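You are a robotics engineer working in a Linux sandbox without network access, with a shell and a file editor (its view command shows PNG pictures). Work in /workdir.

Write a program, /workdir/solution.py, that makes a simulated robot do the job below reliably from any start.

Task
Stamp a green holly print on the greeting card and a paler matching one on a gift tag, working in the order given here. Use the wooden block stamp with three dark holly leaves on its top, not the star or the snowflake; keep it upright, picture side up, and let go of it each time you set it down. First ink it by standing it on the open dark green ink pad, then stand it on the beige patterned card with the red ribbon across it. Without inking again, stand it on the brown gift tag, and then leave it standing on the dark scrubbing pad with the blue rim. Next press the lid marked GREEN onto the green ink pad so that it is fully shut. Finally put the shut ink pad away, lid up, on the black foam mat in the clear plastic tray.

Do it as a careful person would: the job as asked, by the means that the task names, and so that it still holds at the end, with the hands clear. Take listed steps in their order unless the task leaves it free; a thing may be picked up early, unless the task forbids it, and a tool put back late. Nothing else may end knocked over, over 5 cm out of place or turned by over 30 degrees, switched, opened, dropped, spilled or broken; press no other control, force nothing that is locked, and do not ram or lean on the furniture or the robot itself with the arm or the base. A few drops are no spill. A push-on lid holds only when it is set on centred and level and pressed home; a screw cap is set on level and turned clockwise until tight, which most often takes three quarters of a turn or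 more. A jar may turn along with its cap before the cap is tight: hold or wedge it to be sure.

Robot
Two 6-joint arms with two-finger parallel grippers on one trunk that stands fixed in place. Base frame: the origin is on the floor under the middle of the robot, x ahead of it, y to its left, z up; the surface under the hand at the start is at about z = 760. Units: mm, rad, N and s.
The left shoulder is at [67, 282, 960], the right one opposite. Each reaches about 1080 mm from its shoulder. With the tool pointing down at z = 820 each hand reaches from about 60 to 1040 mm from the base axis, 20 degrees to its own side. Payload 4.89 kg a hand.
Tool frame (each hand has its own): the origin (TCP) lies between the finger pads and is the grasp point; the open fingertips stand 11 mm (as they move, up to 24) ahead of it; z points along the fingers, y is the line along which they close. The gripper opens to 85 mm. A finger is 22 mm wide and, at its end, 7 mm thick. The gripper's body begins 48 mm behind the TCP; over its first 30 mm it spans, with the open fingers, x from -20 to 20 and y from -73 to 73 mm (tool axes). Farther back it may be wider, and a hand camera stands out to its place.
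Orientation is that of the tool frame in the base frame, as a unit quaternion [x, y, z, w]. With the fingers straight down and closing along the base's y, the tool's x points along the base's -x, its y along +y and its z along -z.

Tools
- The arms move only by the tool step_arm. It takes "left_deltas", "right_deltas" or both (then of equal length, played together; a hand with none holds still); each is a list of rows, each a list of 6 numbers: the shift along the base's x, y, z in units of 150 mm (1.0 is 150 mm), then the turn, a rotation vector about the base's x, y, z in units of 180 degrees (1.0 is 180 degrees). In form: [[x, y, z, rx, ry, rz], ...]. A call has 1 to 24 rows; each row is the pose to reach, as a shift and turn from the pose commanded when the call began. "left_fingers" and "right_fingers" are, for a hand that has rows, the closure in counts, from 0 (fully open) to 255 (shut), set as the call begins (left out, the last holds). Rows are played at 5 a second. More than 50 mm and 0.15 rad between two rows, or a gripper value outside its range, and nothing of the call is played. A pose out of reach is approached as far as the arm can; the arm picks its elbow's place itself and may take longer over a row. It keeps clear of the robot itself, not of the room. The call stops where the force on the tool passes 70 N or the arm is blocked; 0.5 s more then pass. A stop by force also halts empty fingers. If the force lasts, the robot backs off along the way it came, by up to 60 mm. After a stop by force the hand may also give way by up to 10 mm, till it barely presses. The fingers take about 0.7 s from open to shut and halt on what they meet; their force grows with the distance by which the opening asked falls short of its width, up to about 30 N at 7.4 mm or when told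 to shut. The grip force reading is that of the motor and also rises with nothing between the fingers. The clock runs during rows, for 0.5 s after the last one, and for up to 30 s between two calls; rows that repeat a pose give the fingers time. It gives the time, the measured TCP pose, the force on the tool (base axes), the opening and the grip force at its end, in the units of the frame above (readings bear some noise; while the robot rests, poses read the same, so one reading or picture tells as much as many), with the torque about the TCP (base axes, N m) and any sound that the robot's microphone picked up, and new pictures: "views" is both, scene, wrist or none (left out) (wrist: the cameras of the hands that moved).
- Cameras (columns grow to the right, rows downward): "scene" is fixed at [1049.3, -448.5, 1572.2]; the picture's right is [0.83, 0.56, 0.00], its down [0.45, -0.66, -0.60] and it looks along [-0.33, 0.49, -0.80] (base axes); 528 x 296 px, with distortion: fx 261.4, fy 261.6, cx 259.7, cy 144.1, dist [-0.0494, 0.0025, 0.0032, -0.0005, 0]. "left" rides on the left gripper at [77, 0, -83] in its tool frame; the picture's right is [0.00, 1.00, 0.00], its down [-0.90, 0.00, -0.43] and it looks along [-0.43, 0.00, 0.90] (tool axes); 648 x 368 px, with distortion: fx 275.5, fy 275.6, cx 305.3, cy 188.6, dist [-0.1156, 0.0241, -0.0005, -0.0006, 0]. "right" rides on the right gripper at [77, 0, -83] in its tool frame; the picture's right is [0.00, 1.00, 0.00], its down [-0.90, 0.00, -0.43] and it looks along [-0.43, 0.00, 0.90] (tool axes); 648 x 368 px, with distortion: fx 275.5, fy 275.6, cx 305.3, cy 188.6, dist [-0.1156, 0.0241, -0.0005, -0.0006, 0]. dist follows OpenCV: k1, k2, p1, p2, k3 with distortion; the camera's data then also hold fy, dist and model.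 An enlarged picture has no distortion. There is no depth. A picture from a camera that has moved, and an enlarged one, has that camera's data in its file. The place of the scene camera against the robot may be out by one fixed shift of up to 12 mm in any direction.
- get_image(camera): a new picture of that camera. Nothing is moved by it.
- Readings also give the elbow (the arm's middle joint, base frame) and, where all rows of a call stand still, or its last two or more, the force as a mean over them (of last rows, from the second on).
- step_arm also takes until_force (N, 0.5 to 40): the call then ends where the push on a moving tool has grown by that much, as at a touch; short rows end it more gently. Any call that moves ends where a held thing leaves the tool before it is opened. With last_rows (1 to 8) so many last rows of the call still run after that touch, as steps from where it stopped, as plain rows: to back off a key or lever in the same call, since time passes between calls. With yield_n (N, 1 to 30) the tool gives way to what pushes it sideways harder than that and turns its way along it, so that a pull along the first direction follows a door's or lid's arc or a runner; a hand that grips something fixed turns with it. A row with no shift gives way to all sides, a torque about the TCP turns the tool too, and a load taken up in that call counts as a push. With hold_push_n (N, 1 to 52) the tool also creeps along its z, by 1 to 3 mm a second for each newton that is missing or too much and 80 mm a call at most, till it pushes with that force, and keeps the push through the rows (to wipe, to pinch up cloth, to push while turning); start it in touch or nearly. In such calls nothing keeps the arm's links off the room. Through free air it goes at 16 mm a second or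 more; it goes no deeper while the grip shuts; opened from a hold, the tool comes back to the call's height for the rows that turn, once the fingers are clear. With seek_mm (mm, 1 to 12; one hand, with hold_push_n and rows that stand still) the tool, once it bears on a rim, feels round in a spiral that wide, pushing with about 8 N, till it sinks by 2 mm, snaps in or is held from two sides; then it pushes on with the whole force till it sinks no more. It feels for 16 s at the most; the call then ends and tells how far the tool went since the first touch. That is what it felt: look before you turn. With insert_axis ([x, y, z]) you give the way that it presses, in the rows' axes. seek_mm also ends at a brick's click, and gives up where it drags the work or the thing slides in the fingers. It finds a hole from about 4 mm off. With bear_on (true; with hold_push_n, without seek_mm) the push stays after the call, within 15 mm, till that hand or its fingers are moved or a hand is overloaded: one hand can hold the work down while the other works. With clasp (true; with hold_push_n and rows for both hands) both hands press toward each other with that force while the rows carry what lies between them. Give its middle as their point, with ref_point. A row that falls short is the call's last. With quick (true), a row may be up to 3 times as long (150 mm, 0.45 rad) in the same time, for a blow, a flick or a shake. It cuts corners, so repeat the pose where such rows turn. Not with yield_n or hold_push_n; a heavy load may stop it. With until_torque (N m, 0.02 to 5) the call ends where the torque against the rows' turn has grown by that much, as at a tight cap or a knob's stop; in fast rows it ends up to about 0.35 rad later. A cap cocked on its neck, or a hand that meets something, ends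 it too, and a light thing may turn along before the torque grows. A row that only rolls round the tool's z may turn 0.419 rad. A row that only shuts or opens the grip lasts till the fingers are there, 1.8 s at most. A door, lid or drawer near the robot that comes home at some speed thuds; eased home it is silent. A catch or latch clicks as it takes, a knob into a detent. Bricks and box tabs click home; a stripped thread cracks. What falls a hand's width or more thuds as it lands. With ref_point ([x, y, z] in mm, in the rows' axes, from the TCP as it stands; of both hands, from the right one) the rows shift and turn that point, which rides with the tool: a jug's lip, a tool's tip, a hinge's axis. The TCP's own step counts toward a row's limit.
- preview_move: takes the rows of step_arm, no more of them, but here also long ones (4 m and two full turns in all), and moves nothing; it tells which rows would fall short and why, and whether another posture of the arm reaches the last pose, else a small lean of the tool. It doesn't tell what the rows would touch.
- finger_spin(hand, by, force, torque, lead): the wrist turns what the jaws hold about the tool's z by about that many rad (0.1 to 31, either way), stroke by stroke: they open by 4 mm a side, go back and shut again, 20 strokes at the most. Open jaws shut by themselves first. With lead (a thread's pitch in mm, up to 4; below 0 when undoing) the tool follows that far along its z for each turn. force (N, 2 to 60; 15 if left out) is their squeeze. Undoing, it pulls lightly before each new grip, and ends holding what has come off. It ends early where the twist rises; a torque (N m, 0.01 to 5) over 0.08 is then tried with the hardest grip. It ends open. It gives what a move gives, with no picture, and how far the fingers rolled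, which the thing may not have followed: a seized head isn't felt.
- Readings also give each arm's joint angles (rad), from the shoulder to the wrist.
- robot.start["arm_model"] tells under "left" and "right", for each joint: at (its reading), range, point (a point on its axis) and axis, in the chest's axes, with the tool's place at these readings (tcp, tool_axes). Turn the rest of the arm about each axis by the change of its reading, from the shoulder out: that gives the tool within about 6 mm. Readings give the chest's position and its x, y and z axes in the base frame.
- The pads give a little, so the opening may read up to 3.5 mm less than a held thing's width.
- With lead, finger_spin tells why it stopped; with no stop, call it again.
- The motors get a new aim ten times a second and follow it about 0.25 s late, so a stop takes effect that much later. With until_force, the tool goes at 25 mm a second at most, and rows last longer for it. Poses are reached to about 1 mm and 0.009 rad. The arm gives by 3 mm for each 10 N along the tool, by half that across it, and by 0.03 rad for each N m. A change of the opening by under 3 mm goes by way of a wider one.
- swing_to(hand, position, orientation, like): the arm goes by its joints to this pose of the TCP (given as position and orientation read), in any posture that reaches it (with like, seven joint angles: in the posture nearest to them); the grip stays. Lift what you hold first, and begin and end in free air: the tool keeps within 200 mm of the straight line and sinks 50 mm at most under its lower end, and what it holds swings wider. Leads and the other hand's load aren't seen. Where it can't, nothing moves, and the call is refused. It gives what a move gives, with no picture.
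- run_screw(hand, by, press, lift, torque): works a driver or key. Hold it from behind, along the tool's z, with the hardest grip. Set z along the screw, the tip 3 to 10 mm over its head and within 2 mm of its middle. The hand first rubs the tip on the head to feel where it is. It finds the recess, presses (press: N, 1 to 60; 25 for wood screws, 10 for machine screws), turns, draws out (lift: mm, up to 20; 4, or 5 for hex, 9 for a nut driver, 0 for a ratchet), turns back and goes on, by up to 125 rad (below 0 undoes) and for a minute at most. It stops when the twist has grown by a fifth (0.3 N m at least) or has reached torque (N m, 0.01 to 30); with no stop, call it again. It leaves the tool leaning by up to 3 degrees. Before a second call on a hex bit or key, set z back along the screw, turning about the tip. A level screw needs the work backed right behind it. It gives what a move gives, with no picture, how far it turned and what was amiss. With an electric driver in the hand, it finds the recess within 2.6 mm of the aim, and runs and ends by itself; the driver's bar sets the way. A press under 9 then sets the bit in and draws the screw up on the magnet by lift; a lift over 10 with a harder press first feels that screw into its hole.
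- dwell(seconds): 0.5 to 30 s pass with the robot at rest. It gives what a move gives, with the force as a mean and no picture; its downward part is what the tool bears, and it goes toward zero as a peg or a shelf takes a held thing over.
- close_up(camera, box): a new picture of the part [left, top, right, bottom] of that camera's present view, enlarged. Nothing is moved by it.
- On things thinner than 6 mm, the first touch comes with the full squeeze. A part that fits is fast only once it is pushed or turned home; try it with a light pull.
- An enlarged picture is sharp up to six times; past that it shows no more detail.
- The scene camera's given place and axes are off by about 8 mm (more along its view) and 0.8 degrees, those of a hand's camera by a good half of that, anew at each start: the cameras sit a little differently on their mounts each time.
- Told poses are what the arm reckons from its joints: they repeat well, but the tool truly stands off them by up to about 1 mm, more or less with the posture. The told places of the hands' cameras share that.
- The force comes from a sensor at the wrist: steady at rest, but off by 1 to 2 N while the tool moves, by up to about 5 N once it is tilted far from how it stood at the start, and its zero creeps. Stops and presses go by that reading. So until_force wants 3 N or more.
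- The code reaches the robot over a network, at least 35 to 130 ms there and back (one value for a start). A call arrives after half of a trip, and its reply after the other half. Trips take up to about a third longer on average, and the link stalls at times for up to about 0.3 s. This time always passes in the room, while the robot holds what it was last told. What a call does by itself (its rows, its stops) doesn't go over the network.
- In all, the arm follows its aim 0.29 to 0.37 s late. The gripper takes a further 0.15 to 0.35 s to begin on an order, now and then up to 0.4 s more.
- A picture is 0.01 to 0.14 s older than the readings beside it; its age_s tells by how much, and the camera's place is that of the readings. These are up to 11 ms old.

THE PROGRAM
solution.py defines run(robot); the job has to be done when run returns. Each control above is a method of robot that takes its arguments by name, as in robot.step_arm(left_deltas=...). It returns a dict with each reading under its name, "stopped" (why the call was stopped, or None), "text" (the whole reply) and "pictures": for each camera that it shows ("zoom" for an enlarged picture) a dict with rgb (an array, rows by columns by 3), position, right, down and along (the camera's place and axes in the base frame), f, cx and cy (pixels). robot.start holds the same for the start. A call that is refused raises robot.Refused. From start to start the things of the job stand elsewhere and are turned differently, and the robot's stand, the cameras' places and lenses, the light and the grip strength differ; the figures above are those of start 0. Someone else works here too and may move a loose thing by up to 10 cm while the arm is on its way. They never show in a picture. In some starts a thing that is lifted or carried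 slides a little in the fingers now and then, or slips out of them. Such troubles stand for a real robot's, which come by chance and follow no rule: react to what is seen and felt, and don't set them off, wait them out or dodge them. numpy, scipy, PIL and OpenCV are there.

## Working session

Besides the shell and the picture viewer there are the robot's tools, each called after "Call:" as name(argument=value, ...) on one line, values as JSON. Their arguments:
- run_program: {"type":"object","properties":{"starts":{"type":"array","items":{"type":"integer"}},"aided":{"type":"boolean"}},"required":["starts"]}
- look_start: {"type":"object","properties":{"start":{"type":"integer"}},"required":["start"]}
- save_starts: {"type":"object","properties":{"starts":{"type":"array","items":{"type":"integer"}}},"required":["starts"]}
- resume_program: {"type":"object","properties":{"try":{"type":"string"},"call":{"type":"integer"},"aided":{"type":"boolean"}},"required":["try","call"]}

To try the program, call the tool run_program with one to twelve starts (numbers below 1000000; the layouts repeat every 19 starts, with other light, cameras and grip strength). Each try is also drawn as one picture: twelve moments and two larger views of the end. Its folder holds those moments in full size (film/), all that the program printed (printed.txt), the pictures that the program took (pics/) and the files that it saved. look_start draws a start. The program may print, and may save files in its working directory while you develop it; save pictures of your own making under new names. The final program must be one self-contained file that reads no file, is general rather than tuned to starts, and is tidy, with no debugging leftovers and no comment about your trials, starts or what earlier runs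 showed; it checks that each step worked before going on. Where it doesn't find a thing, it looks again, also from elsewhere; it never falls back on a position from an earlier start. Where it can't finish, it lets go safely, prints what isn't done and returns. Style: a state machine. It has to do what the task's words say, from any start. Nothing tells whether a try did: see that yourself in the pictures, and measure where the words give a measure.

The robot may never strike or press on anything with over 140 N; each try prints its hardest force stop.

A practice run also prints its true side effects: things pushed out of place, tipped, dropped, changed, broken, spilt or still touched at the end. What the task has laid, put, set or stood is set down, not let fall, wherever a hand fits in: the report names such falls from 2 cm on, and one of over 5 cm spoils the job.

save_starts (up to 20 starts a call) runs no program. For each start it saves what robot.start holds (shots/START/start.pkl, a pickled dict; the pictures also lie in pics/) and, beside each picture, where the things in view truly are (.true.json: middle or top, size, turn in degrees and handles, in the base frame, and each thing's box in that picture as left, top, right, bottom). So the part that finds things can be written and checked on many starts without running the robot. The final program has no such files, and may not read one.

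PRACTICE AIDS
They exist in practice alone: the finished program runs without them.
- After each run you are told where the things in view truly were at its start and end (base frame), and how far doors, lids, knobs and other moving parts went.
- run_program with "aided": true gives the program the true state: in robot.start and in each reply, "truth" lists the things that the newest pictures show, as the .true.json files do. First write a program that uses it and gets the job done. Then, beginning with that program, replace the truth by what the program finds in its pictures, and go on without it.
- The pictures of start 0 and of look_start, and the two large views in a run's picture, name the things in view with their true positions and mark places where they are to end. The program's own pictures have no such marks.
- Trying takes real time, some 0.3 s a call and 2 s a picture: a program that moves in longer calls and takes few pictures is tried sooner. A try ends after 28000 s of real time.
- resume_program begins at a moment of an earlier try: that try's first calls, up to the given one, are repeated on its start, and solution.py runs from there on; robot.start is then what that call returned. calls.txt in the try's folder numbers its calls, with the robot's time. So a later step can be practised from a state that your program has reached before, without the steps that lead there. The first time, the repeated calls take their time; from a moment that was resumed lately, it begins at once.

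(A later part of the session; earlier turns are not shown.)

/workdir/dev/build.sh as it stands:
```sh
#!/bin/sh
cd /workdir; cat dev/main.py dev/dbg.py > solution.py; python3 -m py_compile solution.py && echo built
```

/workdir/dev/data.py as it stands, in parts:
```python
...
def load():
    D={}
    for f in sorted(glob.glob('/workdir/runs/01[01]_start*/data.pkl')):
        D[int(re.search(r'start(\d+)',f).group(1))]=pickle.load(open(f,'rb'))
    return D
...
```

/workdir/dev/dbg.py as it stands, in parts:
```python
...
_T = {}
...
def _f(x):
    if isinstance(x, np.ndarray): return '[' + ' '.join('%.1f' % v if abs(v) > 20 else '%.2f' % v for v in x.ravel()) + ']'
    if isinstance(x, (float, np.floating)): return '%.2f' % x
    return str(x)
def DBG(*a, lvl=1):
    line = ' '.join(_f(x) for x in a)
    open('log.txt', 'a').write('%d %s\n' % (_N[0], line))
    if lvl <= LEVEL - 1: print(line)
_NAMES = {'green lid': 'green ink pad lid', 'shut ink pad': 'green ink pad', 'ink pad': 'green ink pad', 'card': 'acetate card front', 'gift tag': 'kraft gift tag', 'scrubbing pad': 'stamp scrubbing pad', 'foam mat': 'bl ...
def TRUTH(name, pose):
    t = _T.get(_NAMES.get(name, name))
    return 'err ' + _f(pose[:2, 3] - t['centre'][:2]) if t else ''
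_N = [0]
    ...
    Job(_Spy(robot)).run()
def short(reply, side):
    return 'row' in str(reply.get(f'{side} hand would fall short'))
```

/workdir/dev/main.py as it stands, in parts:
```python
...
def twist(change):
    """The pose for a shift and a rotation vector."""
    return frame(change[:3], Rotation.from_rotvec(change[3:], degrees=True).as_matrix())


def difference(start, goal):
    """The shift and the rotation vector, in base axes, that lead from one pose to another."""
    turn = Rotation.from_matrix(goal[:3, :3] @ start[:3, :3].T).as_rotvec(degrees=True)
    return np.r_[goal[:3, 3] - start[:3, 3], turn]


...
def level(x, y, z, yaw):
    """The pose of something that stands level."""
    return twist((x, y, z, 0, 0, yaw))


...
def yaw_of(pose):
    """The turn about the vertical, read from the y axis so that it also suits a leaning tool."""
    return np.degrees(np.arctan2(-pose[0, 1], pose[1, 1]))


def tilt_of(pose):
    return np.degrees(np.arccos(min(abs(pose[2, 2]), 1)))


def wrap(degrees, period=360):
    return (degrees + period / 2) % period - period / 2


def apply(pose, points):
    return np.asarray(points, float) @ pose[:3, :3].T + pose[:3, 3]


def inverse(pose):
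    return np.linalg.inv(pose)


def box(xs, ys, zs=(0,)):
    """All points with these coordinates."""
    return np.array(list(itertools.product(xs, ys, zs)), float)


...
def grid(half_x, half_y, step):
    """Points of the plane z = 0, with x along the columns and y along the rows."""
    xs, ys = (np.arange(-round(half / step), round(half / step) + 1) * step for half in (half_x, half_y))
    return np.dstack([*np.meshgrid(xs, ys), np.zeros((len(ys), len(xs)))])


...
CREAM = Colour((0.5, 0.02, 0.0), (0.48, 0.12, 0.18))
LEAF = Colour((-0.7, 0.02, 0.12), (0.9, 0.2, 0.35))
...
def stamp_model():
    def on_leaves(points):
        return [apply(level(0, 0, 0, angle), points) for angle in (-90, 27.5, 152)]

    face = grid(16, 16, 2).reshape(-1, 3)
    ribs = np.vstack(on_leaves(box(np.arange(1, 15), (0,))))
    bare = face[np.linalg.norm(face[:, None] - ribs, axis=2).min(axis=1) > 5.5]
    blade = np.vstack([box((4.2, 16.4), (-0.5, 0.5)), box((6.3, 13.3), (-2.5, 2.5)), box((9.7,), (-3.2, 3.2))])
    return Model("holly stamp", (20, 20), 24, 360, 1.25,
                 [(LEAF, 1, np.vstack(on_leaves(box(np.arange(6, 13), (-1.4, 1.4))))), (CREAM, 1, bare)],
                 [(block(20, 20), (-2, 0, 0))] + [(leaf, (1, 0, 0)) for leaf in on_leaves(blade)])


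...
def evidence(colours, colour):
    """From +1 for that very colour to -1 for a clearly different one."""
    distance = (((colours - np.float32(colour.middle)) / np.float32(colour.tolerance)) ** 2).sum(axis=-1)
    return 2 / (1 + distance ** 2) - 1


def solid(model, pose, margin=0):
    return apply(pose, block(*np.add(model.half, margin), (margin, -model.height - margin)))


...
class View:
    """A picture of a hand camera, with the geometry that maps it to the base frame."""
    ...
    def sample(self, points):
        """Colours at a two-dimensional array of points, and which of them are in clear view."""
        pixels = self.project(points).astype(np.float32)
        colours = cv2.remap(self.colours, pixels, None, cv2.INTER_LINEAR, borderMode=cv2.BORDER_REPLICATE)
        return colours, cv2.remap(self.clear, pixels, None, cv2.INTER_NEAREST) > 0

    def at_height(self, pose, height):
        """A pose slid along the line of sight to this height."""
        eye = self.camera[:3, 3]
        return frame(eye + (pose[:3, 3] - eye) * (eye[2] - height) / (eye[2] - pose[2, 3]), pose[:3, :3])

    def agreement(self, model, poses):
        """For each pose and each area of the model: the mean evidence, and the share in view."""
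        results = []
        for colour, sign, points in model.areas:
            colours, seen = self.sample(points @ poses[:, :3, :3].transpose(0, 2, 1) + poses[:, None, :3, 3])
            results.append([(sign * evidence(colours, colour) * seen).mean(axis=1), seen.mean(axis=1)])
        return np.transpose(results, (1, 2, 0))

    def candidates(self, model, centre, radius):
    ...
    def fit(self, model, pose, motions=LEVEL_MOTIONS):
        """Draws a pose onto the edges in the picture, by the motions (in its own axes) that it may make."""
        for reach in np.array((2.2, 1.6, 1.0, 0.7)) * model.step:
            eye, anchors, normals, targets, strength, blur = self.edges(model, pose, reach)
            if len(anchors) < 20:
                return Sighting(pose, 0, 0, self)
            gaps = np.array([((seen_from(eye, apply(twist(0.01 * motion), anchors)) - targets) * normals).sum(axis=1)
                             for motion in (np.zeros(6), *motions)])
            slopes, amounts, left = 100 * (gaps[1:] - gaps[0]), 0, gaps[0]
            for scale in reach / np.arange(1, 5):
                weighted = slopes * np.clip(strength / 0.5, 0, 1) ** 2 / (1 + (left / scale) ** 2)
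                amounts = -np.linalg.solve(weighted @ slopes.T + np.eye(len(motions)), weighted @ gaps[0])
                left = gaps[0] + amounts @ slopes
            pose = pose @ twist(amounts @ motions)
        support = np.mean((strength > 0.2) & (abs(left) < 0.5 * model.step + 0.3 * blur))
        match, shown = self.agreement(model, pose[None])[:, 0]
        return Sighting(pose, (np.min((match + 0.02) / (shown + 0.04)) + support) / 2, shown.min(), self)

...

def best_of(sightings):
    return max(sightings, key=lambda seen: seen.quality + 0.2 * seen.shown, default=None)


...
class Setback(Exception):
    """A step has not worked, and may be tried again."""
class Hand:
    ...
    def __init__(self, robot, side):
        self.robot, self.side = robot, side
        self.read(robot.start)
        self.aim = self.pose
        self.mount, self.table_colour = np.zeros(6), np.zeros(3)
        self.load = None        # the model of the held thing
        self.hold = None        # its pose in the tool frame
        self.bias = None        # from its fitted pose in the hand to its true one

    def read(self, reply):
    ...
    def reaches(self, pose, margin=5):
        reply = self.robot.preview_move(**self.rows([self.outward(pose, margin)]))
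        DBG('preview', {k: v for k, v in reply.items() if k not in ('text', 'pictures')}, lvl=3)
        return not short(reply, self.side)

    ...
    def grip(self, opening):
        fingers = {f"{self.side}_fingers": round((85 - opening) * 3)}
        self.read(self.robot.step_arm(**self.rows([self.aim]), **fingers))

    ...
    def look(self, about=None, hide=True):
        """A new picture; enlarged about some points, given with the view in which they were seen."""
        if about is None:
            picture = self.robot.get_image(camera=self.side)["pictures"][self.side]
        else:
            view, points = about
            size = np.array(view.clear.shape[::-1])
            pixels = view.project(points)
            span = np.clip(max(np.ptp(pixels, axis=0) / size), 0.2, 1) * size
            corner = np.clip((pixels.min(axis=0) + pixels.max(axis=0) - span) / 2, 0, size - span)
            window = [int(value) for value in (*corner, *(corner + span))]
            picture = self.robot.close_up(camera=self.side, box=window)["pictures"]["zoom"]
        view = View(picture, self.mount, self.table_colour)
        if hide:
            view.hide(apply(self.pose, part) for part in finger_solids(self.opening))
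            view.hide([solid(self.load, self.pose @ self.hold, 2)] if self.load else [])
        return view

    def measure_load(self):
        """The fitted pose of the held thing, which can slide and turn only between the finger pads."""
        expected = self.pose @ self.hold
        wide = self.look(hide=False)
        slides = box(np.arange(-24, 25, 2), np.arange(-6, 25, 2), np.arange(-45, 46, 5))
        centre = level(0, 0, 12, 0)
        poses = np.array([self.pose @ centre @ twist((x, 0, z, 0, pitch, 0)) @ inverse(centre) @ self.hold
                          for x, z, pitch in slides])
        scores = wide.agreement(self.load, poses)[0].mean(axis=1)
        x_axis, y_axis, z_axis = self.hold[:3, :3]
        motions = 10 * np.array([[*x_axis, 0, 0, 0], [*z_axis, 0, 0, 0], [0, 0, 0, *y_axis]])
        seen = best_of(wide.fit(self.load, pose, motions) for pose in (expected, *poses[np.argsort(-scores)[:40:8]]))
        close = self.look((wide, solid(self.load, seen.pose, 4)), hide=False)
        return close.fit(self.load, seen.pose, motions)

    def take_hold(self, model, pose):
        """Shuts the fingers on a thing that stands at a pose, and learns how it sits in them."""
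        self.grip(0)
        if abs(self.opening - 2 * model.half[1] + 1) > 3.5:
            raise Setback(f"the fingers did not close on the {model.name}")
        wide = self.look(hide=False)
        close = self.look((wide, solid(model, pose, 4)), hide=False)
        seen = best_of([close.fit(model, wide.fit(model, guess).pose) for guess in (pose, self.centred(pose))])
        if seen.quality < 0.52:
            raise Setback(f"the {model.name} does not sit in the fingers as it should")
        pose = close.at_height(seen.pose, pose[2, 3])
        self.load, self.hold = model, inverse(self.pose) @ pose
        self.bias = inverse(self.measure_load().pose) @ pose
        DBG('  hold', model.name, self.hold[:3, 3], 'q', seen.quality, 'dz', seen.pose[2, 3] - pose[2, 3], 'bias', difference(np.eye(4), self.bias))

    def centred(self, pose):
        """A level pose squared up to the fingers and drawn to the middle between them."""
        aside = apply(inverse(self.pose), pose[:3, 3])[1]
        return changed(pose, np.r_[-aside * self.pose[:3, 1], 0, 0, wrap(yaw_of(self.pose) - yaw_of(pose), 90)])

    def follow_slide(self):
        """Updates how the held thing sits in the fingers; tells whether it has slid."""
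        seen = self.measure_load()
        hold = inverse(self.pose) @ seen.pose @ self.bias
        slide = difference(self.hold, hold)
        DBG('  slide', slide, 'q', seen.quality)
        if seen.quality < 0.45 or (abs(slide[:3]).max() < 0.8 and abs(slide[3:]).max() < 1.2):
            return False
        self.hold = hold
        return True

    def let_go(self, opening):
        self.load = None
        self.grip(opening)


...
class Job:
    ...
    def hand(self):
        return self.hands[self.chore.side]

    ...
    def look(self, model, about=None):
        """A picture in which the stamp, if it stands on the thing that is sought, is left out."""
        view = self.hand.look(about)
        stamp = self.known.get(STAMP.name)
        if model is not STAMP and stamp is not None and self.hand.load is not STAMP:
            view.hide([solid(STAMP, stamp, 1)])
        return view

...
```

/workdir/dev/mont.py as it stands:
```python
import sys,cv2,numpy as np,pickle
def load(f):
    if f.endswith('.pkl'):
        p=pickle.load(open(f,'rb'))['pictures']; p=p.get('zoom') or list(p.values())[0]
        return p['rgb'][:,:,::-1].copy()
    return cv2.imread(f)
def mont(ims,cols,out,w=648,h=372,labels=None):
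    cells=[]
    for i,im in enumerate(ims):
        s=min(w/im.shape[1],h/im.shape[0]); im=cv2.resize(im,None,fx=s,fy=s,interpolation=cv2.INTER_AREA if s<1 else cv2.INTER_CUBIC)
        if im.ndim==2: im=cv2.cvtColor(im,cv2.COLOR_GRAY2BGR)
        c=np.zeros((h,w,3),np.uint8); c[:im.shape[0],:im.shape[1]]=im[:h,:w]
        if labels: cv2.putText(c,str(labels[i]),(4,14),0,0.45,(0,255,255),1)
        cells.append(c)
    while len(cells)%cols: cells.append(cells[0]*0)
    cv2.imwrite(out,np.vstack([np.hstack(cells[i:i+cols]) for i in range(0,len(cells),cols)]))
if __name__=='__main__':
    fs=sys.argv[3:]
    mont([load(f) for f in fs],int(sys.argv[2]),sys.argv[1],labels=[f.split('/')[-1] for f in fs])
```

```bash
cd /workdir; cut -c1-260 runs/012_start2/log.txt | head -150
```

```text
0 begin ink the stamp
1     . r 10 [479.8 -399.4 1050.1] [0.10 0.30 -0.10] 85.20 
1 survey ink the stamp
2     . l 1 [490.5 357.0 1021.8] [-0.40 -0.10 0.00] 85.20 
3     . l 8 [519.6 199.7 1020.1] [-0.20 0.70 0.00] 85.20 
5     . l 9 [599.9 19.80 990.5] [-0.60 1.00 -0.30] 85.20 
7     . l 10 [759.9 129.8 960.1] [-0.90 0.00 0.00] 85.20 
9     . l 13 [719.9 170.1 1019.9] [-0.70 0.00 -0.30] 85.20 
11     . l 13 [759.6 199.9 960.1] [-0.40 0.40 0.30] 85.20 
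13 preview {'stopped': None, 'every row is in reach': '', 'truth': [{'name': 'holly stamp', 'centre': [742.0, 306.0, 772.0], 'size': [40.0, 40.0, 24.0], 'yaw': 120.0, 'tilt': 0, 'foot_top_z': [760.0, 784.0]}, {'name': 'green ink pad', 'centre': [897.0, 201.0, 
14     . l 19 [756.8 192.0 875.0] [-0.60 0.20 -0.10] 85.20 
17 preview {'stopped': None, 'every row is in reach': '', 'truth': [{'name': 'holly stamp', 'centre': [742.0, 306.0, 772.0], 'size': [40.0, 40.0, 24.0], 'yaw': 120.0, 'tilt': 0, 'foot_top_z': [760.0, 784.0]}, {'name': 'green ink pad', 'centre': [897.0, 201.0, 
18     . l 9 [764.9 201.9 904.9] [-0.20 0.00 -0.70] 85.20 
21 preview {'stopped': None, 'every row is in reach': '', 'truth': [{'name': 'holly stamp', 'centre': [742.0, 306.0, 772.0], 'size': [40.0, 40.0, 24.0], 'yaw': 120.0, 'tilt': 0, 'foot_top_z': [760.0, 784.0]}, {'name': 'green ink pad', 'centre': [897.0, 201.0, 
22     . l 9 [762.7 214.6 875.1] [-0.10 0.00 0.00] 85.20 
24 mount [1.09 -2.16 -5.17 -0.04 -0.36 0.34] [('holly', 4, 0.89, 'err [-0.09 0.05]'), ('ink p', 4, 0.89, 'err [-0.29 -0.47]'), ('green', 8, 0.9, 'err [-0.04 -0.27]'), ('card', 3, 0.93, 'err [-0.64 0.17]'), ('gift ', 2, 0.93, 'err [-0.28 -0.20]'), ('scrub', 3, 
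24 pick ink the stamp
25     . l 1 [762.7 214.5 875.2] [0.10 0.00 -0.10] 85.20 
26 preview {'stopped': None, 'every row is in reach': '', 'truth': [{'name': 'holly stamp', 'centre': [742.0, 306.0, 772.0], 'size': [40.0, 40.0, 24.0], 'yaw': 120.0, 'tilt': 0, 'foot_top_z': [760.0, 784.0]}, {'name': 'green ink pad', 'centre': [897.0, 201.0, 
27     . l 10 [911.3 197.1 885.1] [-0.70 0.10 0.40] 85.20 
29   spot ink pad [896.7 200.8 775.5] 88.70 q 0.91 shown 1.00 dz 0.31 err [-0.27 -0.18]
30 preview {'stopped': None, 'every row is in reach': '', 'truth': [{'name': 'holly stamp', 'centre': [742.0, 306.0, 772.0], 'size': [40.0, 40.0, 24.0], 'yaw': 120.0, 'tilt': 0, 'foot_top_z': [760.0, 784.0]}, {'name': 'green ink pad', 'centre': [897.0, 201.0, 
31     . l 9 [756.6 303.7 885.0] [-0.70 -0.30 0.00] 85.20 
33   spot holly stamp [741.9 305.8 784.0] 120.54 q 0.93 shown 1.00 dz -1.00 err [-0.06 -0.19]
33   azimuth -59.46 0.02
33   azimuth 30.54 0.43
33   azimuth -13.50 0
34 preview {'stopped': None, 'every row is in reach': '', 'truth': [{'name': 'holly stamp', 'centre': [742.0, 306.0, 772.0], 'size': [40.0, 40.0, 24.0], 'yaw': 120.0, 'tilt': 0, 'foot_top_z': [760.0, 784.0]}, {'name': 'green ink pad', 'centre': [897.0, 201.0, 
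35 preview {'stopped': None, 'every row is in reach': '', 'truth': [{'name': 'holly stamp', 'centre': [742.0, 306.0, 772.0], 'size': [40.0, 40.0, 24.0], 'yaw': 120.0, 'tilt': 0, 'foot_top_z': [760.0, 784.0]}, {'name': 'green ink pad', 'centre': [897.0, 201.0, 
35 ink the stamp lean 0 yaws -59.46 -13.50
36     . l 1 [756.6 303.7 885.1] [-0.60 0.00 0.20] 53.30 
37     . l 9 [742.0 305.6 820.2] [-0.30 0.40 0.60] 53.30 
39   spot holly stamp [742.4 305.2 784.0] 120.43 q 0.74 shown 1.00 dz 0.11 err [0.39 -0.80]
40     . l 1 [742.5 304.9 814.3] [-0.20 0.30 0.40] 53.30 
41     . l 6 [742.8 304.6 787.8] [-0.50 0.20 0.60] 53.30 
42     . l 2 [741.9 305.7 788.6] [-0.60 -0.40 0.40] 53.30 
43     . l 2 [742.6 305.1 787.7] [0.10 -0.50 0.60] 53.30 
44     . l 2 [742.2 305.5 787.8] [-0.50 -0.40 -0.40] 53.30 
45     . l 1 [742.2 305.5 787.9] [-0.80 -0.10 -0.10] 40.10 
47 !! Setback: the holly stamp does not sit in the fingers as it should
47 recover ink the stamp
48     . l 1 [742.2 305.4 788.0] [-0.90 -0.20 -0.30] 54.00 
49     . l 3 [742.1 305.2 813.5] [-0.80 0.50 -0.70] 54.00 
49 begin ink the stamp
49 pick ink the stamp
50     . l 1 [742.1 305.2 813.6] [-0.90 0.20 -0.60] 84.70 
51 preview {'stopped': None, 'every row is in reach': '', 'truth': [{'name': 'holly stamp', 'centre': [742.0, 306.0, 772.0], 'size': [40.0, 40.0, 24.0], 'yaw': 120.0, 'tilt': 0, 'foot_top_z': [760.0, 784.0]}, {'name': 'green ink pad', 'centre': [897.0, 201.0, 
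52 preview {'stopped': None, 'every row is in reach': '', 'truth': [{'name': 'holly stamp', 'centre': [742.0, 306.0, 772.0], 'size': [40.0, 40.0, 24.0], 'yaw': 120.0, 'tilt': 0, 'foot_top_z': [760.0, 784.0]}, {'name': 'green ink pad', 'centre': [897.0, 201.0, 
53     . l 11 [911.7 196.9 885.0] [-0.80 0.20 0.40] 84.70 
55   spot ink pad [896.9 200.9 775.5] 88.71 q 0.91 shown 1.00 dz 0.35 err [-0.13 -0.14]
56 preview {'stopped': None, 'every row is in reach': '', 'truth': [{'name': 'holly stamp', 'centre': [742.0, 306.0, 772.0], 'size': [40.0, 40.0, 24.0], 'yaw': 120.0, 'tilt': 0, 'foot_top_z': [760.0, 784.0]}, {'name': 'green ink pad', 'centre': [897.0, 201.0, 
57     . l 9 [757.3 303.0 884.6] [0.50 -0.10 0.00] 84.70 
59   spot holly stamp [742.2 306.1 784.0] 120.52 q 0.94 shown 1.00 dz -0.89 err [0.20 0.13]
59   azimuth -59.48 0.02
59   azimuth 30.52 0.41
59   azimuth -13.49 0
60 preview {'stopped': None, 'every row is in reach': '', 'truth': [{'name': 'holly stamp', 'centre': [742.0, 306.0, 772.0], 'size': [40.0, 40.0, 24.0], 'yaw': 120.0, 'tilt': 0, 'foot_top_z': [760.0, 784.0]}, {'name': 'green ink pad', 'centre': [897.0, 201.0, 
61 preview {'stopped': None, 'every row is in reach': '', 'truth': [{'name': 'holly stamp', 'centre': [742.0, 306.0, 772.0], 'size': [40.0, 40.0, 24.0], 'yaw': 120.0, 'tilt': 0, 'foot_top_z': [760.0, 784.0]}, {'name': 'green ink pad', 'centre': [897.0, 201.0, 
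61 ink the stamp lean 0 yaws -59.48 -13.49
62     . l 1 [757.4 303.0 884.7] [0.00 0.20 0.10] 52.80 
63     . l 9 [742.7 306.3 820.0] [-0.40 0.20 0.60] 52.80 
65   spot holly stamp [742.2 305.3 784.0] 120.46 q 0.72 shown 1.00 dz 0.18 err [0.22 -0.69]
66     . l 1 [742.5 304.6 814.6] [-0.50 0.20 0.40] 52.80 
67     . l 6 [742.4 305.3 788.1] [-0.30 0.40 1.20] 52.80 
68     . l 1 [742.4 305.2 788.2] [-0.50 0.20 0.90] 40.10 
70 !! Setback: the holly stamp does not sit in the fingers as it should
70 recover ink the stamp
71     . l 1 [742.4 305.2 788.3] [0.00 0.40 0.70] 54.00 
72     . l 3 [742.2 305.2 812.8] [-0.60 -0.10 0.00] 54.00 
72 begin ink the stamp
72 pick ink the stamp
73     . l 1 [742.2 305.2 813.1] [-0.20 0.00 0.60] 84.70 
74 preview {'stopped': None, 'every row is in reach': '', 'truth': [{'name': 'holly stamp', 'centre': [742.0, 306.0, 772.0], 'size': [40.0, 40.0, 24.0], 'yaw': 120.0, 'tilt': 0, 'foot_top_z': [760.0, 784.0]}, {'name': 'green ink pad', 'centre': [897.0, 201.0, 
75 preview {'stopped': None, 'every row is in reach': '', 'truth': [{'name': 'holly stamp', 'centre': [742.0, 306.0, 772.0], 'size': [40.0, 40.0, 24.0], 'yaw': 120.0, 'tilt': 0, 'foot_top_z': [760.0, 784.0]}, {'name': 'green ink pad', 'centre': [897.0, 201.0, 
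76     . l 11 [911.8 197.0 884.9] [-0.30 0.30 0.00] 84.70 
78   spot ink pad [896.9 200.8 775.5] 88.69 q 0.91 shown 1.00 dz 0.14 err [-0.08 -0.23]
79 preview {'stopped': None, 'every row is in reach': '', 'truth': [{'name': 'holly stamp', 'centre': [742.0, 306.0, 772.0], 'size': [40.0, 40.0, 24.0], 'yaw': 120.0, 'tilt': 0, 'foot_top_z': [760.0, 784.0]}, {'name': 'green ink pad', 'centre': [897.0, 201.0, 
80     . l 9 [756.5 302.8 885.0] [0.00 0.00 0.50] 84.70 
82   spot holly stamp [741.7 305.8 784.0] 120.55 q 0.81 shown 1.00 dz -1.03 err [-0.26 -0.17]
82   azimuth -59.45 0.02
82   azimuth 30.55 0.44
82   azimuth -13.50 0
83 preview {'stopped': None, 'every row is in reach': '', 'truth': [{'name': 'holly stamp', 'centre': [742.0, 306.0, 772.0], 'size': [40.0, 40.0, 24.0], 'yaw': 120.0, 'tilt': 0, 'foot_top_z': [760.0, 784.0]}, {'name': 'green ink pad', 'centre': [897.0, 201.0, 
84 preview {'stopped': None, 'every row is in reach': '', 'truth': [{'name': 'holly stamp', 'centre': [742.0, 306.0, 772.0], 'size': [40.0, 40.0, 24.0], 'yaw': 120.0, 'tilt': 0, 'foot_top_z': [760.0, 784.0]}, {'name': 'green ink pad', 'centre': [897.0, 201.0, 
84 ink the stamp lean 0 yaws -59.45 -13.50
85     . l 1 [756.6 302.8 885.1] [-0.40 0.00 0.50] 52.80 
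86     . l 9 [741.9 306.0 820.0] [-0.10 0.00 0.70] 52.80 
88   spot holly stamp [742.1 305.4 784.0] 120.42 q 0.80 shown 1.00 dz 0.09 err [0.09 -0.56]
89     . l 1 [742.7 305.2 814.3] [-0.50 -0.40 0.90] 52.80 
90     . l 6 [742.9 305.2 788.0] [-0.60 0.20 1.10] 52.80 
91     . l 2 [741.2 305.7 788.1] [-0.30 0.30 1.30] 52.80 
92     . l 2 [742.4 305.3 788.2] [0.00 -0.20 0.40] 52.80 
93     . l 2 [742.4 305.3 788.3] [-0.40 0.10 0.30] 52.80 
94     . l 1 [742.4 305.3 788.3] [-0.30 0.30 0.30] 40.10 
96 !! Setback: the holly stamp does not sit in the fingers as it should
96 recover ink the stamp
97     . l 1 [742.4 305.3 788.4] [-0.30 0.00 0.40] 54.00 
98     . l 3 [742.2 305.3 813.3] [-0.40 0.30 -0.80] 54.00 
98 begin ink the stamp
98 pick ink the stamp
99     . l 1 [742.2 305.3 813.4] [-0.40 0.30 -0.50] 84.70 
100 preview {'stopped': None, 'every row is in reach': '', 'truth': [{'name': 'holly stamp', 'centre': [742.0, 306.0, 772.0], 'size': [40.0, 40.0, 24.0], 'yaw': 120.0, 'tilt': 0, 'foot_top_z': [760.0, 784.0]}, {'name': 'green ink pad', 'centre': [897.0, 201.0,
101 preview {'stopped': None, 'every row is in reach': '', 'truth': [{'name': 'holly stamp', 'centre': [742.0, 306.0, 772.0], 'size': [40.0, 40.0, 24.0], 'yaw': 120.0, 'tilt': 0, 'foot_top_z': [760.0, 784.0]}, {'name': 'green ink pad', 'centre': [897.0, 201.0,
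102     . l 11 [911.8 197.1 884.6] [-0.40 0.00 0.30] 84.70 
104   spot ink pad [896.7 200.9 775.5] 88.68 q 0.91 shown 1.00 dz 0.30 err [-0.26 -0.09]
105 preview {'stopped': None, 'every row is in reach': '', 'truth': [{'name': 'holly stamp', 'centre': [742.0, 306.0, 772.0], 'size': [40.0, 40.0, 24.0], 'yaw': 120.0, 'tilt': 0, 'foot_top_z': [760.0, 784.0]}, {'name': 'green ink pad', 'centre': [897.0, 201.0,
106     . l 9 [756.8 302.8 884.7] [0.00 0.00 -0.30] 84.70 
108   spot holly stamp [742.2 305.9 784.0] 120.56 q 0.95 shown 1.00 dz -0.95 err [0.22 -0.12]
108   azimuth -59.44 0.02
108   azimuth 30.56 0.44
108   azimuth -13.49 0
109 preview {'stopped': None, 'every row is in reach': '', 'truth': [{'name': 'holly stamp', 'centre': [742.0, 306.0, 772.0], 'size': [40.0, 40.0, 24.0], 'yaw': 120.0, 'tilt': 0, 'foot_top_z': [760.0, 784.0]}, {'name': 'green ink pad', 'centre': [897.0, 201.0,
110 preview {'stopped': None, 'every row is in reach': '', 'truth': [{'name': 'holly stamp', 'centre': [742.0, 306.0, 772.0], 'size': [40.0, 40.0, 24.0], 'yaw': 120.0, 'tilt': 0, 'foot_top_z': [760.0, 784.0]}, {'name': 'green ink pad', 'centre': [897.0, 201.0,
110 ink the stamp lean 0 yaws -59.44 -13.49
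111     . l 1 [756.8 302.7 884.7] [-0.10 -0.10 0.00] 52.80 
112     . l 9 [742.2 305.6 820.3] [-0.60 -0.30 0.70] 52.80 
114   spot holly stamp [742.3 305.4 784.0] 120.41 q 0.67 shown 1.00 dz 0.01 err [0.27 -0.56]
115     . l 1 [742.8 304.9 814.3] [-0.40 0.00 0.30] 52.80 
116     . l 6 [742.8 305.1 788.1] [-0.40 0.20 0.70] 52.80 
117     . l 2 [742.4 305.7 788.3] [-0.60 -0.30 0.30] 52.80 
118     . l 2 [742.3 305.8 788.2] [-0.70 0.30 0.20] 52.80 
119     . l 2 [742.0 304.9 788.1] [-0.80 0.20 0.10] 52.80 
120     . l 1 [742.0 304.9 788.3] [-0.50 -0.10 0.60] 40.10 
122 !! Setback: the holly stamp does not sit in the fingers as it should
122 recover ink the stamp
123     . l 1 [742.1 304.9 788.3] [-0.10 0.40 0.40] 52.80 
124     . l 3 [742.0 304.9 812.7] [-0.20 0.00 -1.00] 52.80 
124 begin ink the stamp
124 pick ink the stamp
125     . l 1 [742.0 304.9 812.8] [-0.50 0.40 -0.60] 84.70 
126 preview {'stopped': None, 'every row is in reach': '', 'truth': [{'name': 'holly stamp', 'centre': [742.0, 306.0, 772.0], 'size': [40.0, 40.0, 24.0], 'yaw': 121.0, 'tilt': 0, 'foot_top_z': [760.0, 784.0]}, {'name': 'green ink pad', 'centre': [897.0, 201.0,
127 preview {'stopped': None, 'every row is in reach': '', 'truth': [{'name': 'holly stamp', 'centre': [742.0, 306.0, 772.0], 'size': [40.0, 40.0, 24.0], 'yaw': 121.0, 'tilt': 0, 'foot_top_z': [760.0, 784.0]}, {'name': 'green ink pad', 'centre': [897.0, 201.0,
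128     . l 11 [911.6 196.7 885.1] [-0.60 0.30 0.50] 84.70 
130   spot ink pad [896.6 200.9 775.5] 88.70 q 0.91 shown 1.00 dz 0.07 err [-0.39 -0.06]
131 preview {'stopped': None, 'every row is in reach': '', 'truth': [{'name': 'holly stamp', 'centre': [742.0, 306.0, 772.0], 'size': [40.0, 40.0, 24.0], 'yaw': 121.0, 'tilt': 0, 'foot_top_z': [760.0, 784.0]}, {'name': 'green ink pad', 'centre': [897.0, 201.0,
132     . l 9 [757.5 303.1 884.9] [-0.10 0.00 -0.20] 84.70 
134   spot holly stamp [742.2 305.7 784.0] 120.80 q 0.94 shown 1.00 dz -0.61 err [0.17 -0.33]
134   azimuth -59.20 0.02
134   azimuth 30.80 0.42
134   azimuth -13.49 0
135 preview {'stopped': None, 'every row is in reach': '', 'truth': [{'name': 'holly stamp', 'centre': [742.0, 306.0, 772.0], 'size': [40.0, 40.0, 24.0], 'yaw': 121.0, 'tilt': 0, 'foot_top_z': [760.0, 784.0]}, {'name': 'green ink pad', 'centre': [897.0, 201.0,
136 preview {'stopped': None, 'every row is in reach': '', 'truth': [{'name': 'holly stamp', 'centre': [742.0, 306.0, 772.0], 'size': [40.0, 40.0, 24.0], 'yaw': 121.0, 'tilt': 0, 'foot_top_z': [760.0, 784.0]}, {'name': 'green ink pad', 'centre': [897.0, 201.0,
136 ink the stamp lean 0 yaws -59.20 -13.49
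137     . l 1 [757.5 303.1 884.8] [-0.20 0.30 -0.20] 52.80 
138     . l 9 [742.4 305.2 819.8] [-0.50 -0.10 0.50] 52.80 
140   spot holly stamp [741.9 304.9 784.0] 120.72 q 0.85 shown 1.00 dz 0.15 err [-0.12 -1.07]
141     . l 1 [742.0 304.6 814.8] [-0.40 -0.20 0.30] 52.80 
142     . l 6 [742.5 304.8 788.3] [-0.60 -0.30 1.00] 52.80 
143     . l 2 [742.4 305.0 788.3] [-0.50 -0.20 0.70] 52.80 
144     . l 2 [741.1 304.9 787.7] [-0.80 0.20 -0.40] 52.80 
```

View /workdir/runs/012_start2/film.png

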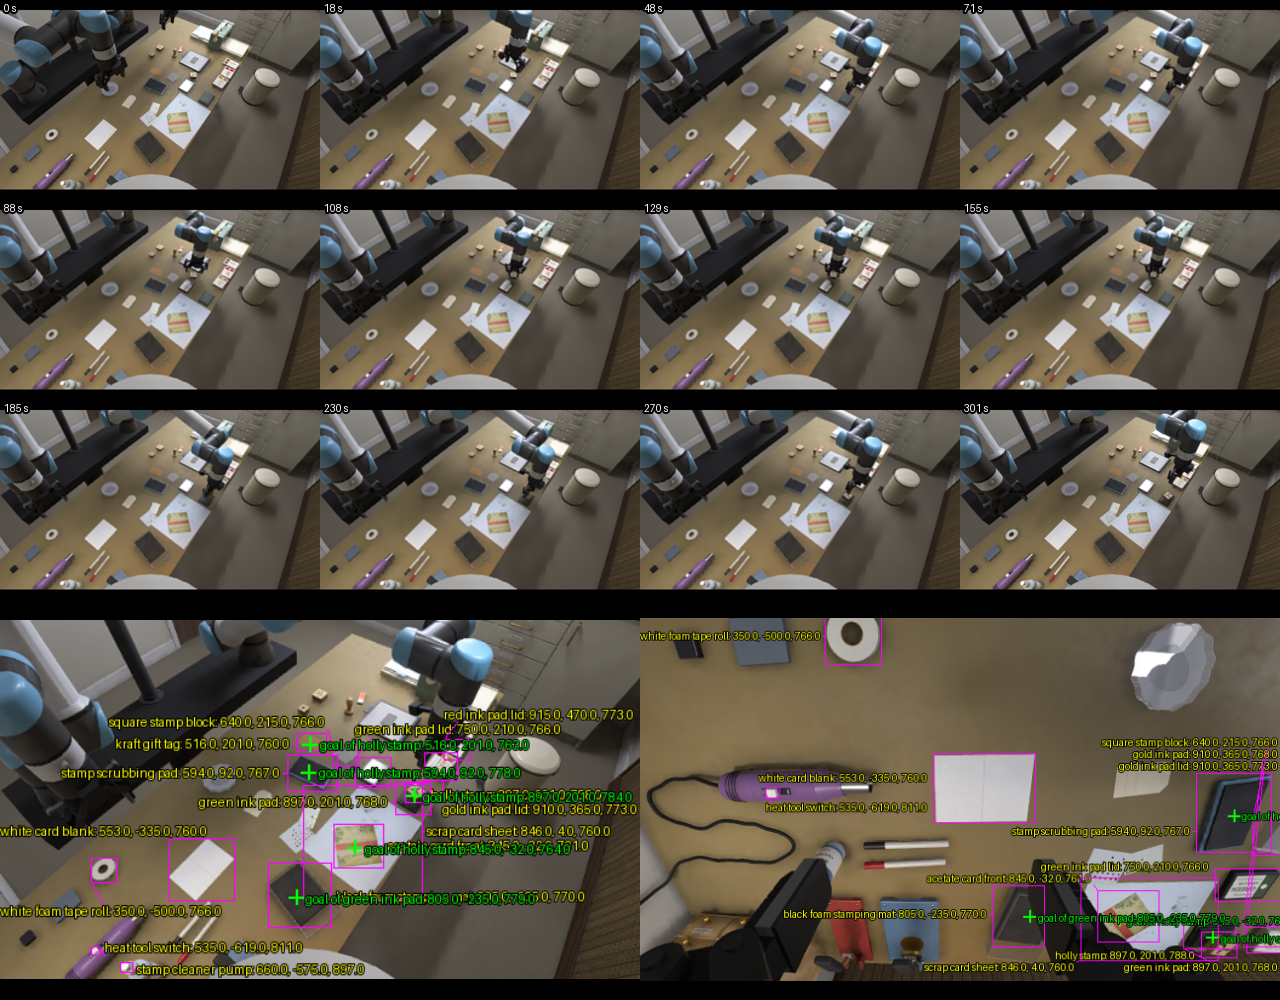

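```bash
cd /workdir; grep -v "preview\|    \. \|azimuth" runs/012_start2/log.txt | sed -n 32,75p | cut -c1-200; ls runs/012_start2/pics | grep png | sed -n 15,30p
```

```text
114   spot holly stamp [742.3 305.4 784.0] 120.41 q 0.67 shown 1.00 dz 0.01 err [0.27 -0.56]
122 !! Setback: the holly stamp does not sit in the fingers as it should
122 recover ink the stamp
124 begin ink the stamp
124 pick ink the stamp
130   spot ink pad [896.6 200.9 775.5] 88.70 q 0.91 shown 1.00 dz 0.07 err [-0.39 -0.06]
134   spot holly stamp [742.2 305.7 784.0] 120.80 q 0.94 shown 1.00 dz -0.61 err [0.17 -0.33]
136 ink the stamp lean 0 yaws -59.20 -13.49
140   spot holly stamp [741.9 304.9 784.0] 120.72 q 0.85 shown 1.00 dz 0.15 err [-0.12 -1.07]
148 !! Setback: the holly stamp does not sit in the fingers as it should
148 recover ink the stamp
150 begin ink the stamp
150 pick ink the stamp
156   spot ink pad [896.7 200.7 775.5] 88.71 q 0.91 shown 1.00 dz 0.19 err [-0.26 -0.27]
160   spot holly stamp [741.4 306.1 784.0] 120.99 q 0.96 shown 1.00 dz -1.01 err [-0.58 0.14]
162 ink the stamp lean 0 yaws -59.01 -13.50
166   spot holly stamp [741.6 305.8 784.0] 120.94 q 0.63 shown 1.00 dz -0.10 err [-0.43 -0.22]
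176   hold holly stamp [0.00 0.26 4.70] q 0.54 dz 0.07 bias [1.55 -0.01 2.10 -0.02 -1.69 0.00]
176 carry ink the stamp
179   slide [-8.33 -0.00 8.28 -0.00 -2.21 -0.00] q 0.11
183   slide [-9.56 -0.00 9.57 -0.00 -1.75 0.00] q 0.13
185   spot ink pad [896.9 200.9 775.5] 88.70 q 0.85 shown 0.33 dz -0.07 err [-0.15 -0.08]
185 set_down ink the stamp
190   slide [13.16 -0.00 -2.76 0.00 47.9 0.00] q 0.06
191   touch True early -0.40 tilt 0.16 dip 0.00
191 press ink the stamp
192   press 7.72 803.70
193   press 9.78 803.60
194   press 9.82 803.90
195   press 11.73 803.90
198 check ink the stamp
199   not seen holly stamp
203   spot holly stamp [896.4 200.6 799.5] 166.34 q 0.84 shown 1.00 dz -0.12 err [-0.55 -0.42]
203 begin stamp the card
203 pick stamp the card
209   spot card [844.5 -31.5 761.0] -136.97 q 0.83 shown 1.00 dz 0.27 err [-0.49 0.47]
213   spot holly stamp [896.7 200.4 799.5] 166.31 q 0.75 shown 1.00 dz 0.04 err [-0.30 -0.55]
215 stamp the card lean 0 yaws -13.69 -28.69
218   not seen holly stamp
218 !! Setback: the holly stamp is no longer where it was
218 recover stamp the card
224   spot holly stamp [896.6 200.5 799.5] 166.30 q 0.84 shown 1.00 dz 0.07 err [-0.39 -0.46]
224 begin stamp the card
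224 pick stamp the card
034_left.png
035_zoom.png
038_left.png
039_zoom.png
045_left.png
046_zoom.png
055_left.png
056_zoom.png
064_left.png
065_zoom.png
068_left.png
069_zoom.png
075_left.png
076_zoom.png
081_left.png
082_zoom.png
```

```bash
cd /workdir; P=runs/012_start2/pics; ls $P | grep png | sed -n 58,80p | tr '\n' ' '; python3 dev/mont.py view/a.png 2 $P/038_left.png $P/039_zoom.png $P/045_left.png $P/046_zoom.png $P/198_left.png $P/217_left.png
```

```text
183_zoom.png 188_left.png 189_zoom.png 197_left.png 198_zoom.png 199_left.png 200_zoom.png 202_left.png 203_zoom.png 207_left.png 208_zoom.png 209_left.png 210_zoom.png 214_left.png 215_zoom.png 225_left.png 228_left.png 229_zoom.png 235_left.png 236_zoom.png 239_left.png 240_zoom.png 245_left.png [ WARN:0@0.033] global loadsave.cpp:275 findDecoder imread_('runs/012_start2/pics/198_left.png'): can't open/read file: check file path/integrity
[ WARN:0@0.033] global loadsave.cpp:275 findDecoder imread_('runs/012_start2/pics/217_left.png'): can't open/read file: check file path/integrity
Traceback (most recent call last):
  File "/workdir/dev/mont.py", line 19, in <module>
    mont([load(f) for f in fs],int(sys.argv[2]),sys.argv[1],labels=[f.split('/')[-1] for f in fs])
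    ~~~~^^^^^^^^^^^^^^^^^^^^^^^^^^^^^^^^^^^^^^^^^^^^^^^^^^^^^^^^^^^^^^^^^^^^^^^^^^^^^^^^^^^^^^^^^^
  File "/workdir/dev/mont.py", line 10, in mont
    s=min(w/im.shape[1],h/im.shape[0]); im=cv2.resize(im,None,fx=s,fy=s,interpolation=cv2.INTER_AREA if s<1 else cv2.INTER_CUBIC)
            ^^^^^^^^
AttributeError: 'NoneType' object has no attribute 'shape'
```

View /workdir/view/a.png

```text
The path /workdir/view/a.png does not exist. Please provide a valid path.
```

```bash
cd /workdir; P=runs/012_start2/pics; sed -n 40,50p runs/012_start2/calls.txt | cut -c1-100; python3 dev/mont.py view/a.png 2 $P/038_left.png $P/039_zoom.png $P/045_left.png $P/046_zoom.png $P/214_left.png $P/215_zoom.png
```

```text
40 57.0 s step_arm
41 58.9 s step_arm
42 60.0 s step_arm
43 61.1 s step_arm
44 62.2 s step_arm
45 64.2 s step_arm
46 64.2 s get_image
47 64.3 s close_up
48 65.6 s step_arm
49 67.0 s step_arm
50 68.3 s step_arm
```

View /workdir/view/a.png

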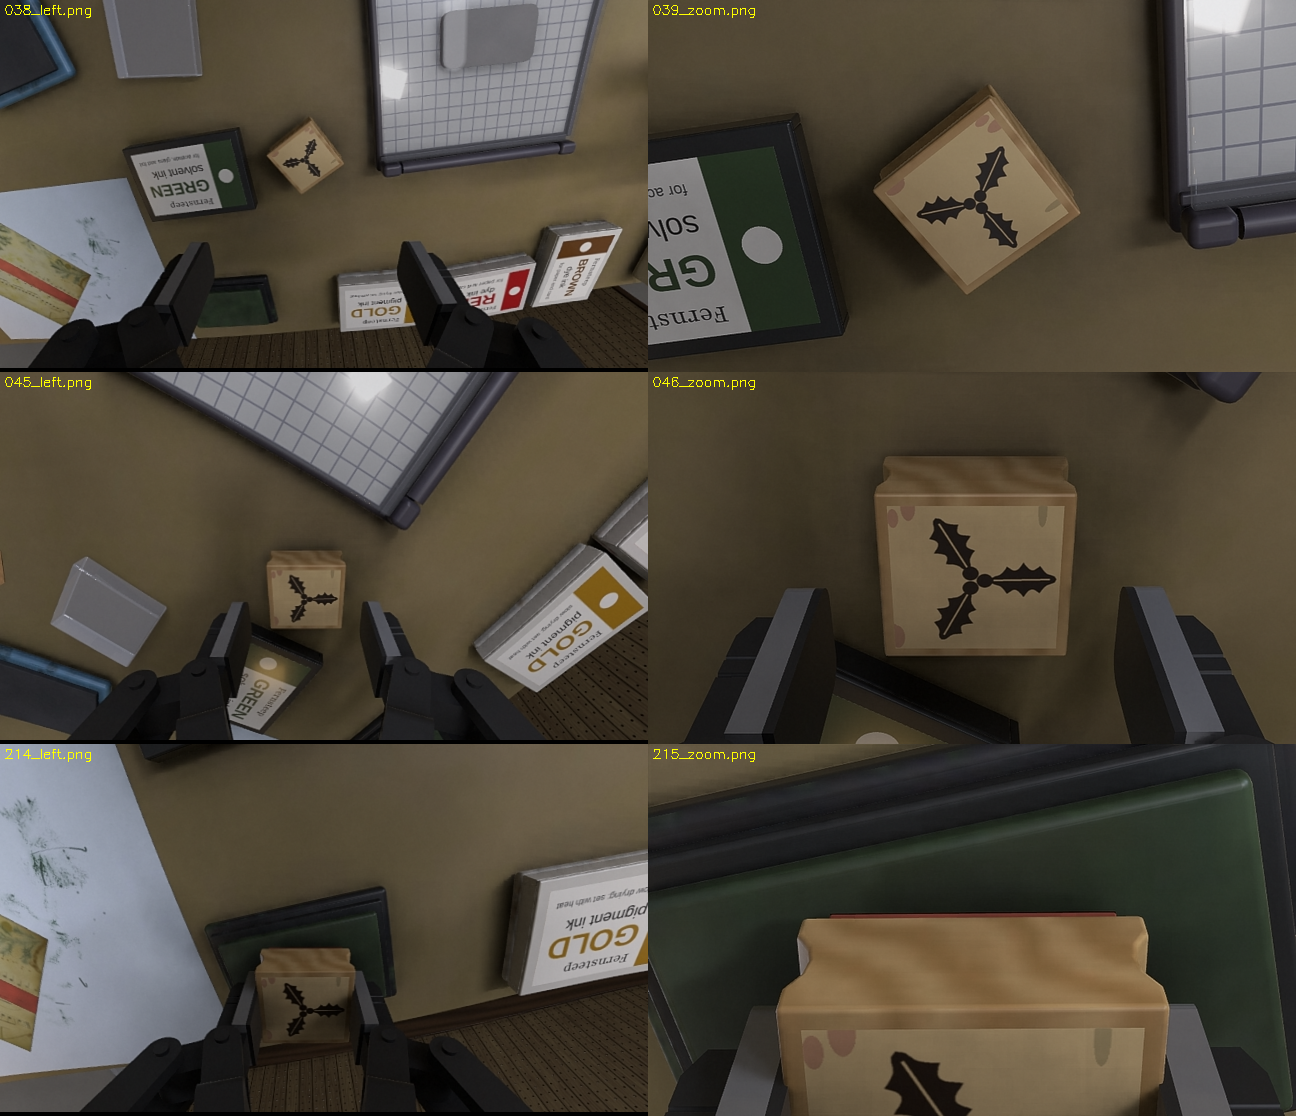

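```bash
cd /workdir; python3 - <<'E'
s=open('dev/main.py').read()

s=s.replace('''        results = []
        for colour, sign, points in model.areas:
            colours, seen = self.sample(points @ poses[:, :3, :3].transpose(0, 2, 1) + poses[:, None, :3, 3])
            results.append([(sign * evidence(colours, colour) * seen).mean(axis=1), seen.mean(axis=1)])
        return np.transpose(results, (1, 2, 0))
''','''        results, shade = [], None
        for colour, sign, points in model.areas:
            colours, seen = self.sample(apply(pose, points)[None])
            if shade is None:
                shade = np.clip(colour.middle[0] - np.median(colours[..., 0]), 0, 1.1)
            results.append([(sign * evidence(colours + (shade, 0, 0), colour) * seen).mean(), seen.mean()])
        return np.transpose(results)
''').replace('''    def agreement(self, model, poses):
        """For each pose and each area of the model: the mean evidence, and the share in view."""''','''    def agreement(self, model, pose):
        """For each area of the model: the mean evidence, with shade allowed for, and the share in view."""''')
s=s.replace("self.agreement(model, pose[None])[:, 0]","self.agreement(model, pose)")
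s=s.replace('''[(LEAF, 1, np.vstack(on_leaves(box(np.arange(6, 13), (-1.4, 1.4))))), (CREAM, 1, bare)],''','''[(CREAM, 1, bare), (LEAF, 1, np.vstack(on_leaves(box(np.arange(6, 13), (-1.4, 1.4)))))],''')

a=s.index("    def measure_load(self):"); b=s.index("    def centred(self, pose):")
s=s[:a]+'''    def take_hold(self, model, pose):
        """Shuts the fingers on a thing that stands at a pose, and learns how it sits in them."""
        self.grip(0)
        if abs(self.opening - 2 * model.half[1] + 1) > 3.5:
            raise Setback(f"the fingers did not close on the {model.name}")
        pose = self.centred(pose)
        wide = self.look(hide=False)
        seen = self.look((wide, solid(model, pose, 4)), hide=False).fit(model, pose)
        fitted = seen.view.at_height(seen.pose, pose[2, 3])
        DBG('  hold', model.name, 'q', seen.quality, 'dz', seen.pose[2, 3] - pose[2, 3], 'vs centred', difference(inverse(self.pose) @ pose, inverse(self.pose) @ fitted), TRUTH(model.name, fitted))
        if seen.quality > 0.52:
            pose = fitted
        self.load, self.hold = model, inverse(self.pose) @ pose
        self.face = Face(wide, model, pose)

'''+s[b:]
a=s.index("    def follow_slide(self):"); b=s.index("    def let_go(self, opening):")
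s=s[:a]+'''    def follow_slide(self):
        """Updates how the held thing sits in the fingers; tells whether it has slid."""
        pose, likeness = self.face.track(self.look(hide=False), self.pose, self.hold)
        hold = inverse(self.pose) @ pose
        slide = difference(self.hold, hold)
        DBG('  slide', slide[[0, 2, 4]], 'like', likeness, TRUTH(self.load.name, pose @ level(0, 0, -self.load.height / 2, 0), True))
        if likeness < 0.5 or (abs(slide[:3]).max() < 0.7 and abs(slide[3:]).max() < 1):
            return False
        self.hold = hold
        return True

'''+s[b:]
s=s.replace("        self.bias = None        # from its fitted pose in the hand to its true one\n","        self.face = None        # how its top looked when it was gripped\n")
s=s.replace('''def best_of(sightings):''','''class Face:
    """The pattern on a held thing's top, by which its slides between the finger pads are followed."""

    def __init__(self, view, model, pose):
        self.points = grid(model.half[0] - 3, model.half[1] - 4, max(model.half) / 25).reshape(-1, 3)
        self.pattern = self.read(self.detail(view), pose[None], slice(None))[0]

    @staticmethod
    def detail(view):
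        """Takes light and shade out of a view."""
        view.colours = cv2.GaussianBlur(view.colours, (0, 0), 1.8) - cv2.GaussianBlur(view.colours, (0, 0), 8)
        return view

    def read(self, view, poses, chosen):
        colours, seen = view.sample(self.points[chosen] @ poses[:, :3, :3].transpose(0, 2, 1) + poses[:, None, :3, 3])
        values = (colours * np.float32((1, 3, 0)))[..., :2] * seen[..., None]
        return values / (np.linalg.norm(values, axis=(1, 2), keepdims=True) + 1e-9)

    def track(self, view, tool, hold):
        """The thing's pose, and how well the pattern matches there."""
        view = self.detail(view)

        def poses(slides):
            pivot = level(0, 0, 12, 0)
            return np.array([tool @ pivot @ twist((x, 0, z, 0, pitch, 0)) @ inverse(pivot) @ hold
                             for x, z, pitch in slides])

        def refine(slide):
            for _ in range(8):
                values = self.read(view, poses(slide + 0.3 * np.eye(4, 3, -1)), slice(None)).reshape(4, -1)
                slopes = (values[1:] - values[0]) / 0.3
                gain = np.linalg.solve(slopes @ slopes.T + 1e-5 * np.eye(3), slopes @ (self.pattern.ravel() - values[0]))
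                slide = slide + np.clip(gain, -3, 3)
            return values[0] @ self.pattern.ravel(), slide

        likeness, slide = refine(np.zeros(3))
        if likeness < 0.8:
            slides = box(np.arange(-20, 21, 2), np.arange(-6, 21, 2), np.arange(-40, 41, 5))
            some = slice(None, None, 7)
            scores = np.einsum("nkc,kc->n", self.read(view, poses(slides), some), self.pattern[some])
            likeness, slide = max([(likeness, slide), *map(refine, slides[np.argsort(-scores)[:6]])],
                                  key=lambda result: result[0])
        return poses([slide])[0], likeness


def best_of(sightings):''')
s=s.replace('''        DBG('preview', {k: v for k, v in reply.items() if k not in ('text', 'pictures')}, lvl=3)
        return not short(reply, self.side)''','''        return "every row is in reach" in reply["text"]''')
s=s.replace("        view = View(picture, self.mount, self.table_colour)\n","        view = View(picture, self.mount, self.table_colour)\n        DBG_LOOK(self, picture)\n")
open('dev/main.py','w').write(s)

d=open('dev/dbg.py').read()
d=d[:d.index("def short(")]
d=d.replace('''def TRUTH(name, pose):
    t = _T.get(_NAMES.get(name, name))
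    return 'err ' + _f(pose[:2, 3] - t['centre'][:2]) if t else \'\'''','''def TRUTH(name, pose, full=False):
    t = _T.get(_NAMES.get(name, name))
    if t and full: return 'err ' + _f(pose[:3, 3] - t['centre']) + ' tilt %.1f true %s' % (tilt_of(pose), t.get('tilt'))
    return 'err ' + _f(pose[:2, 3] - t['centre'][:2]) + ' %.1f' % wrap(yaw_of(pose) - t['yaw'], 90) if t else \'\'
def DBG_LOOK(hand, picture):
    import pickle
    meta = dict(call=_N[0], picture={k: v for k, v in picture.items() if k != 'rgb'}, side=hand.side, mount=hand.mount, table_colour=hand.table_colour, pose=hand.pose, opening=hand.opening, load=hand.load and hand.load.name, hold=hand.hold, truth=dict(_T))
    with open('looks.pkl', 'ab') as f: pickle.dump(meta, f)''')
open('dev/dbg.py','w').write(d)
E
cat > dev/lg.sh <<'E'
#!/bin/sh
# usage: lg.sh rundir [from to]
grep -v "    \. \|azimuth\|^[0-9]* begin\|^[0-9]* check\|^[0-9]* set_down\|^[0-9]* press\|^[0-9]* carry\|^[0-9]* pick" /workdir/runs/$1*/log.txt | awk -v a=${2:-0} -v b=${3:-99999} '$1>=a && $1<=b' | cut -c1-${W:-170}
E
chmod +x dev/lg.sh; dev/build.sh
```

```text
built
```

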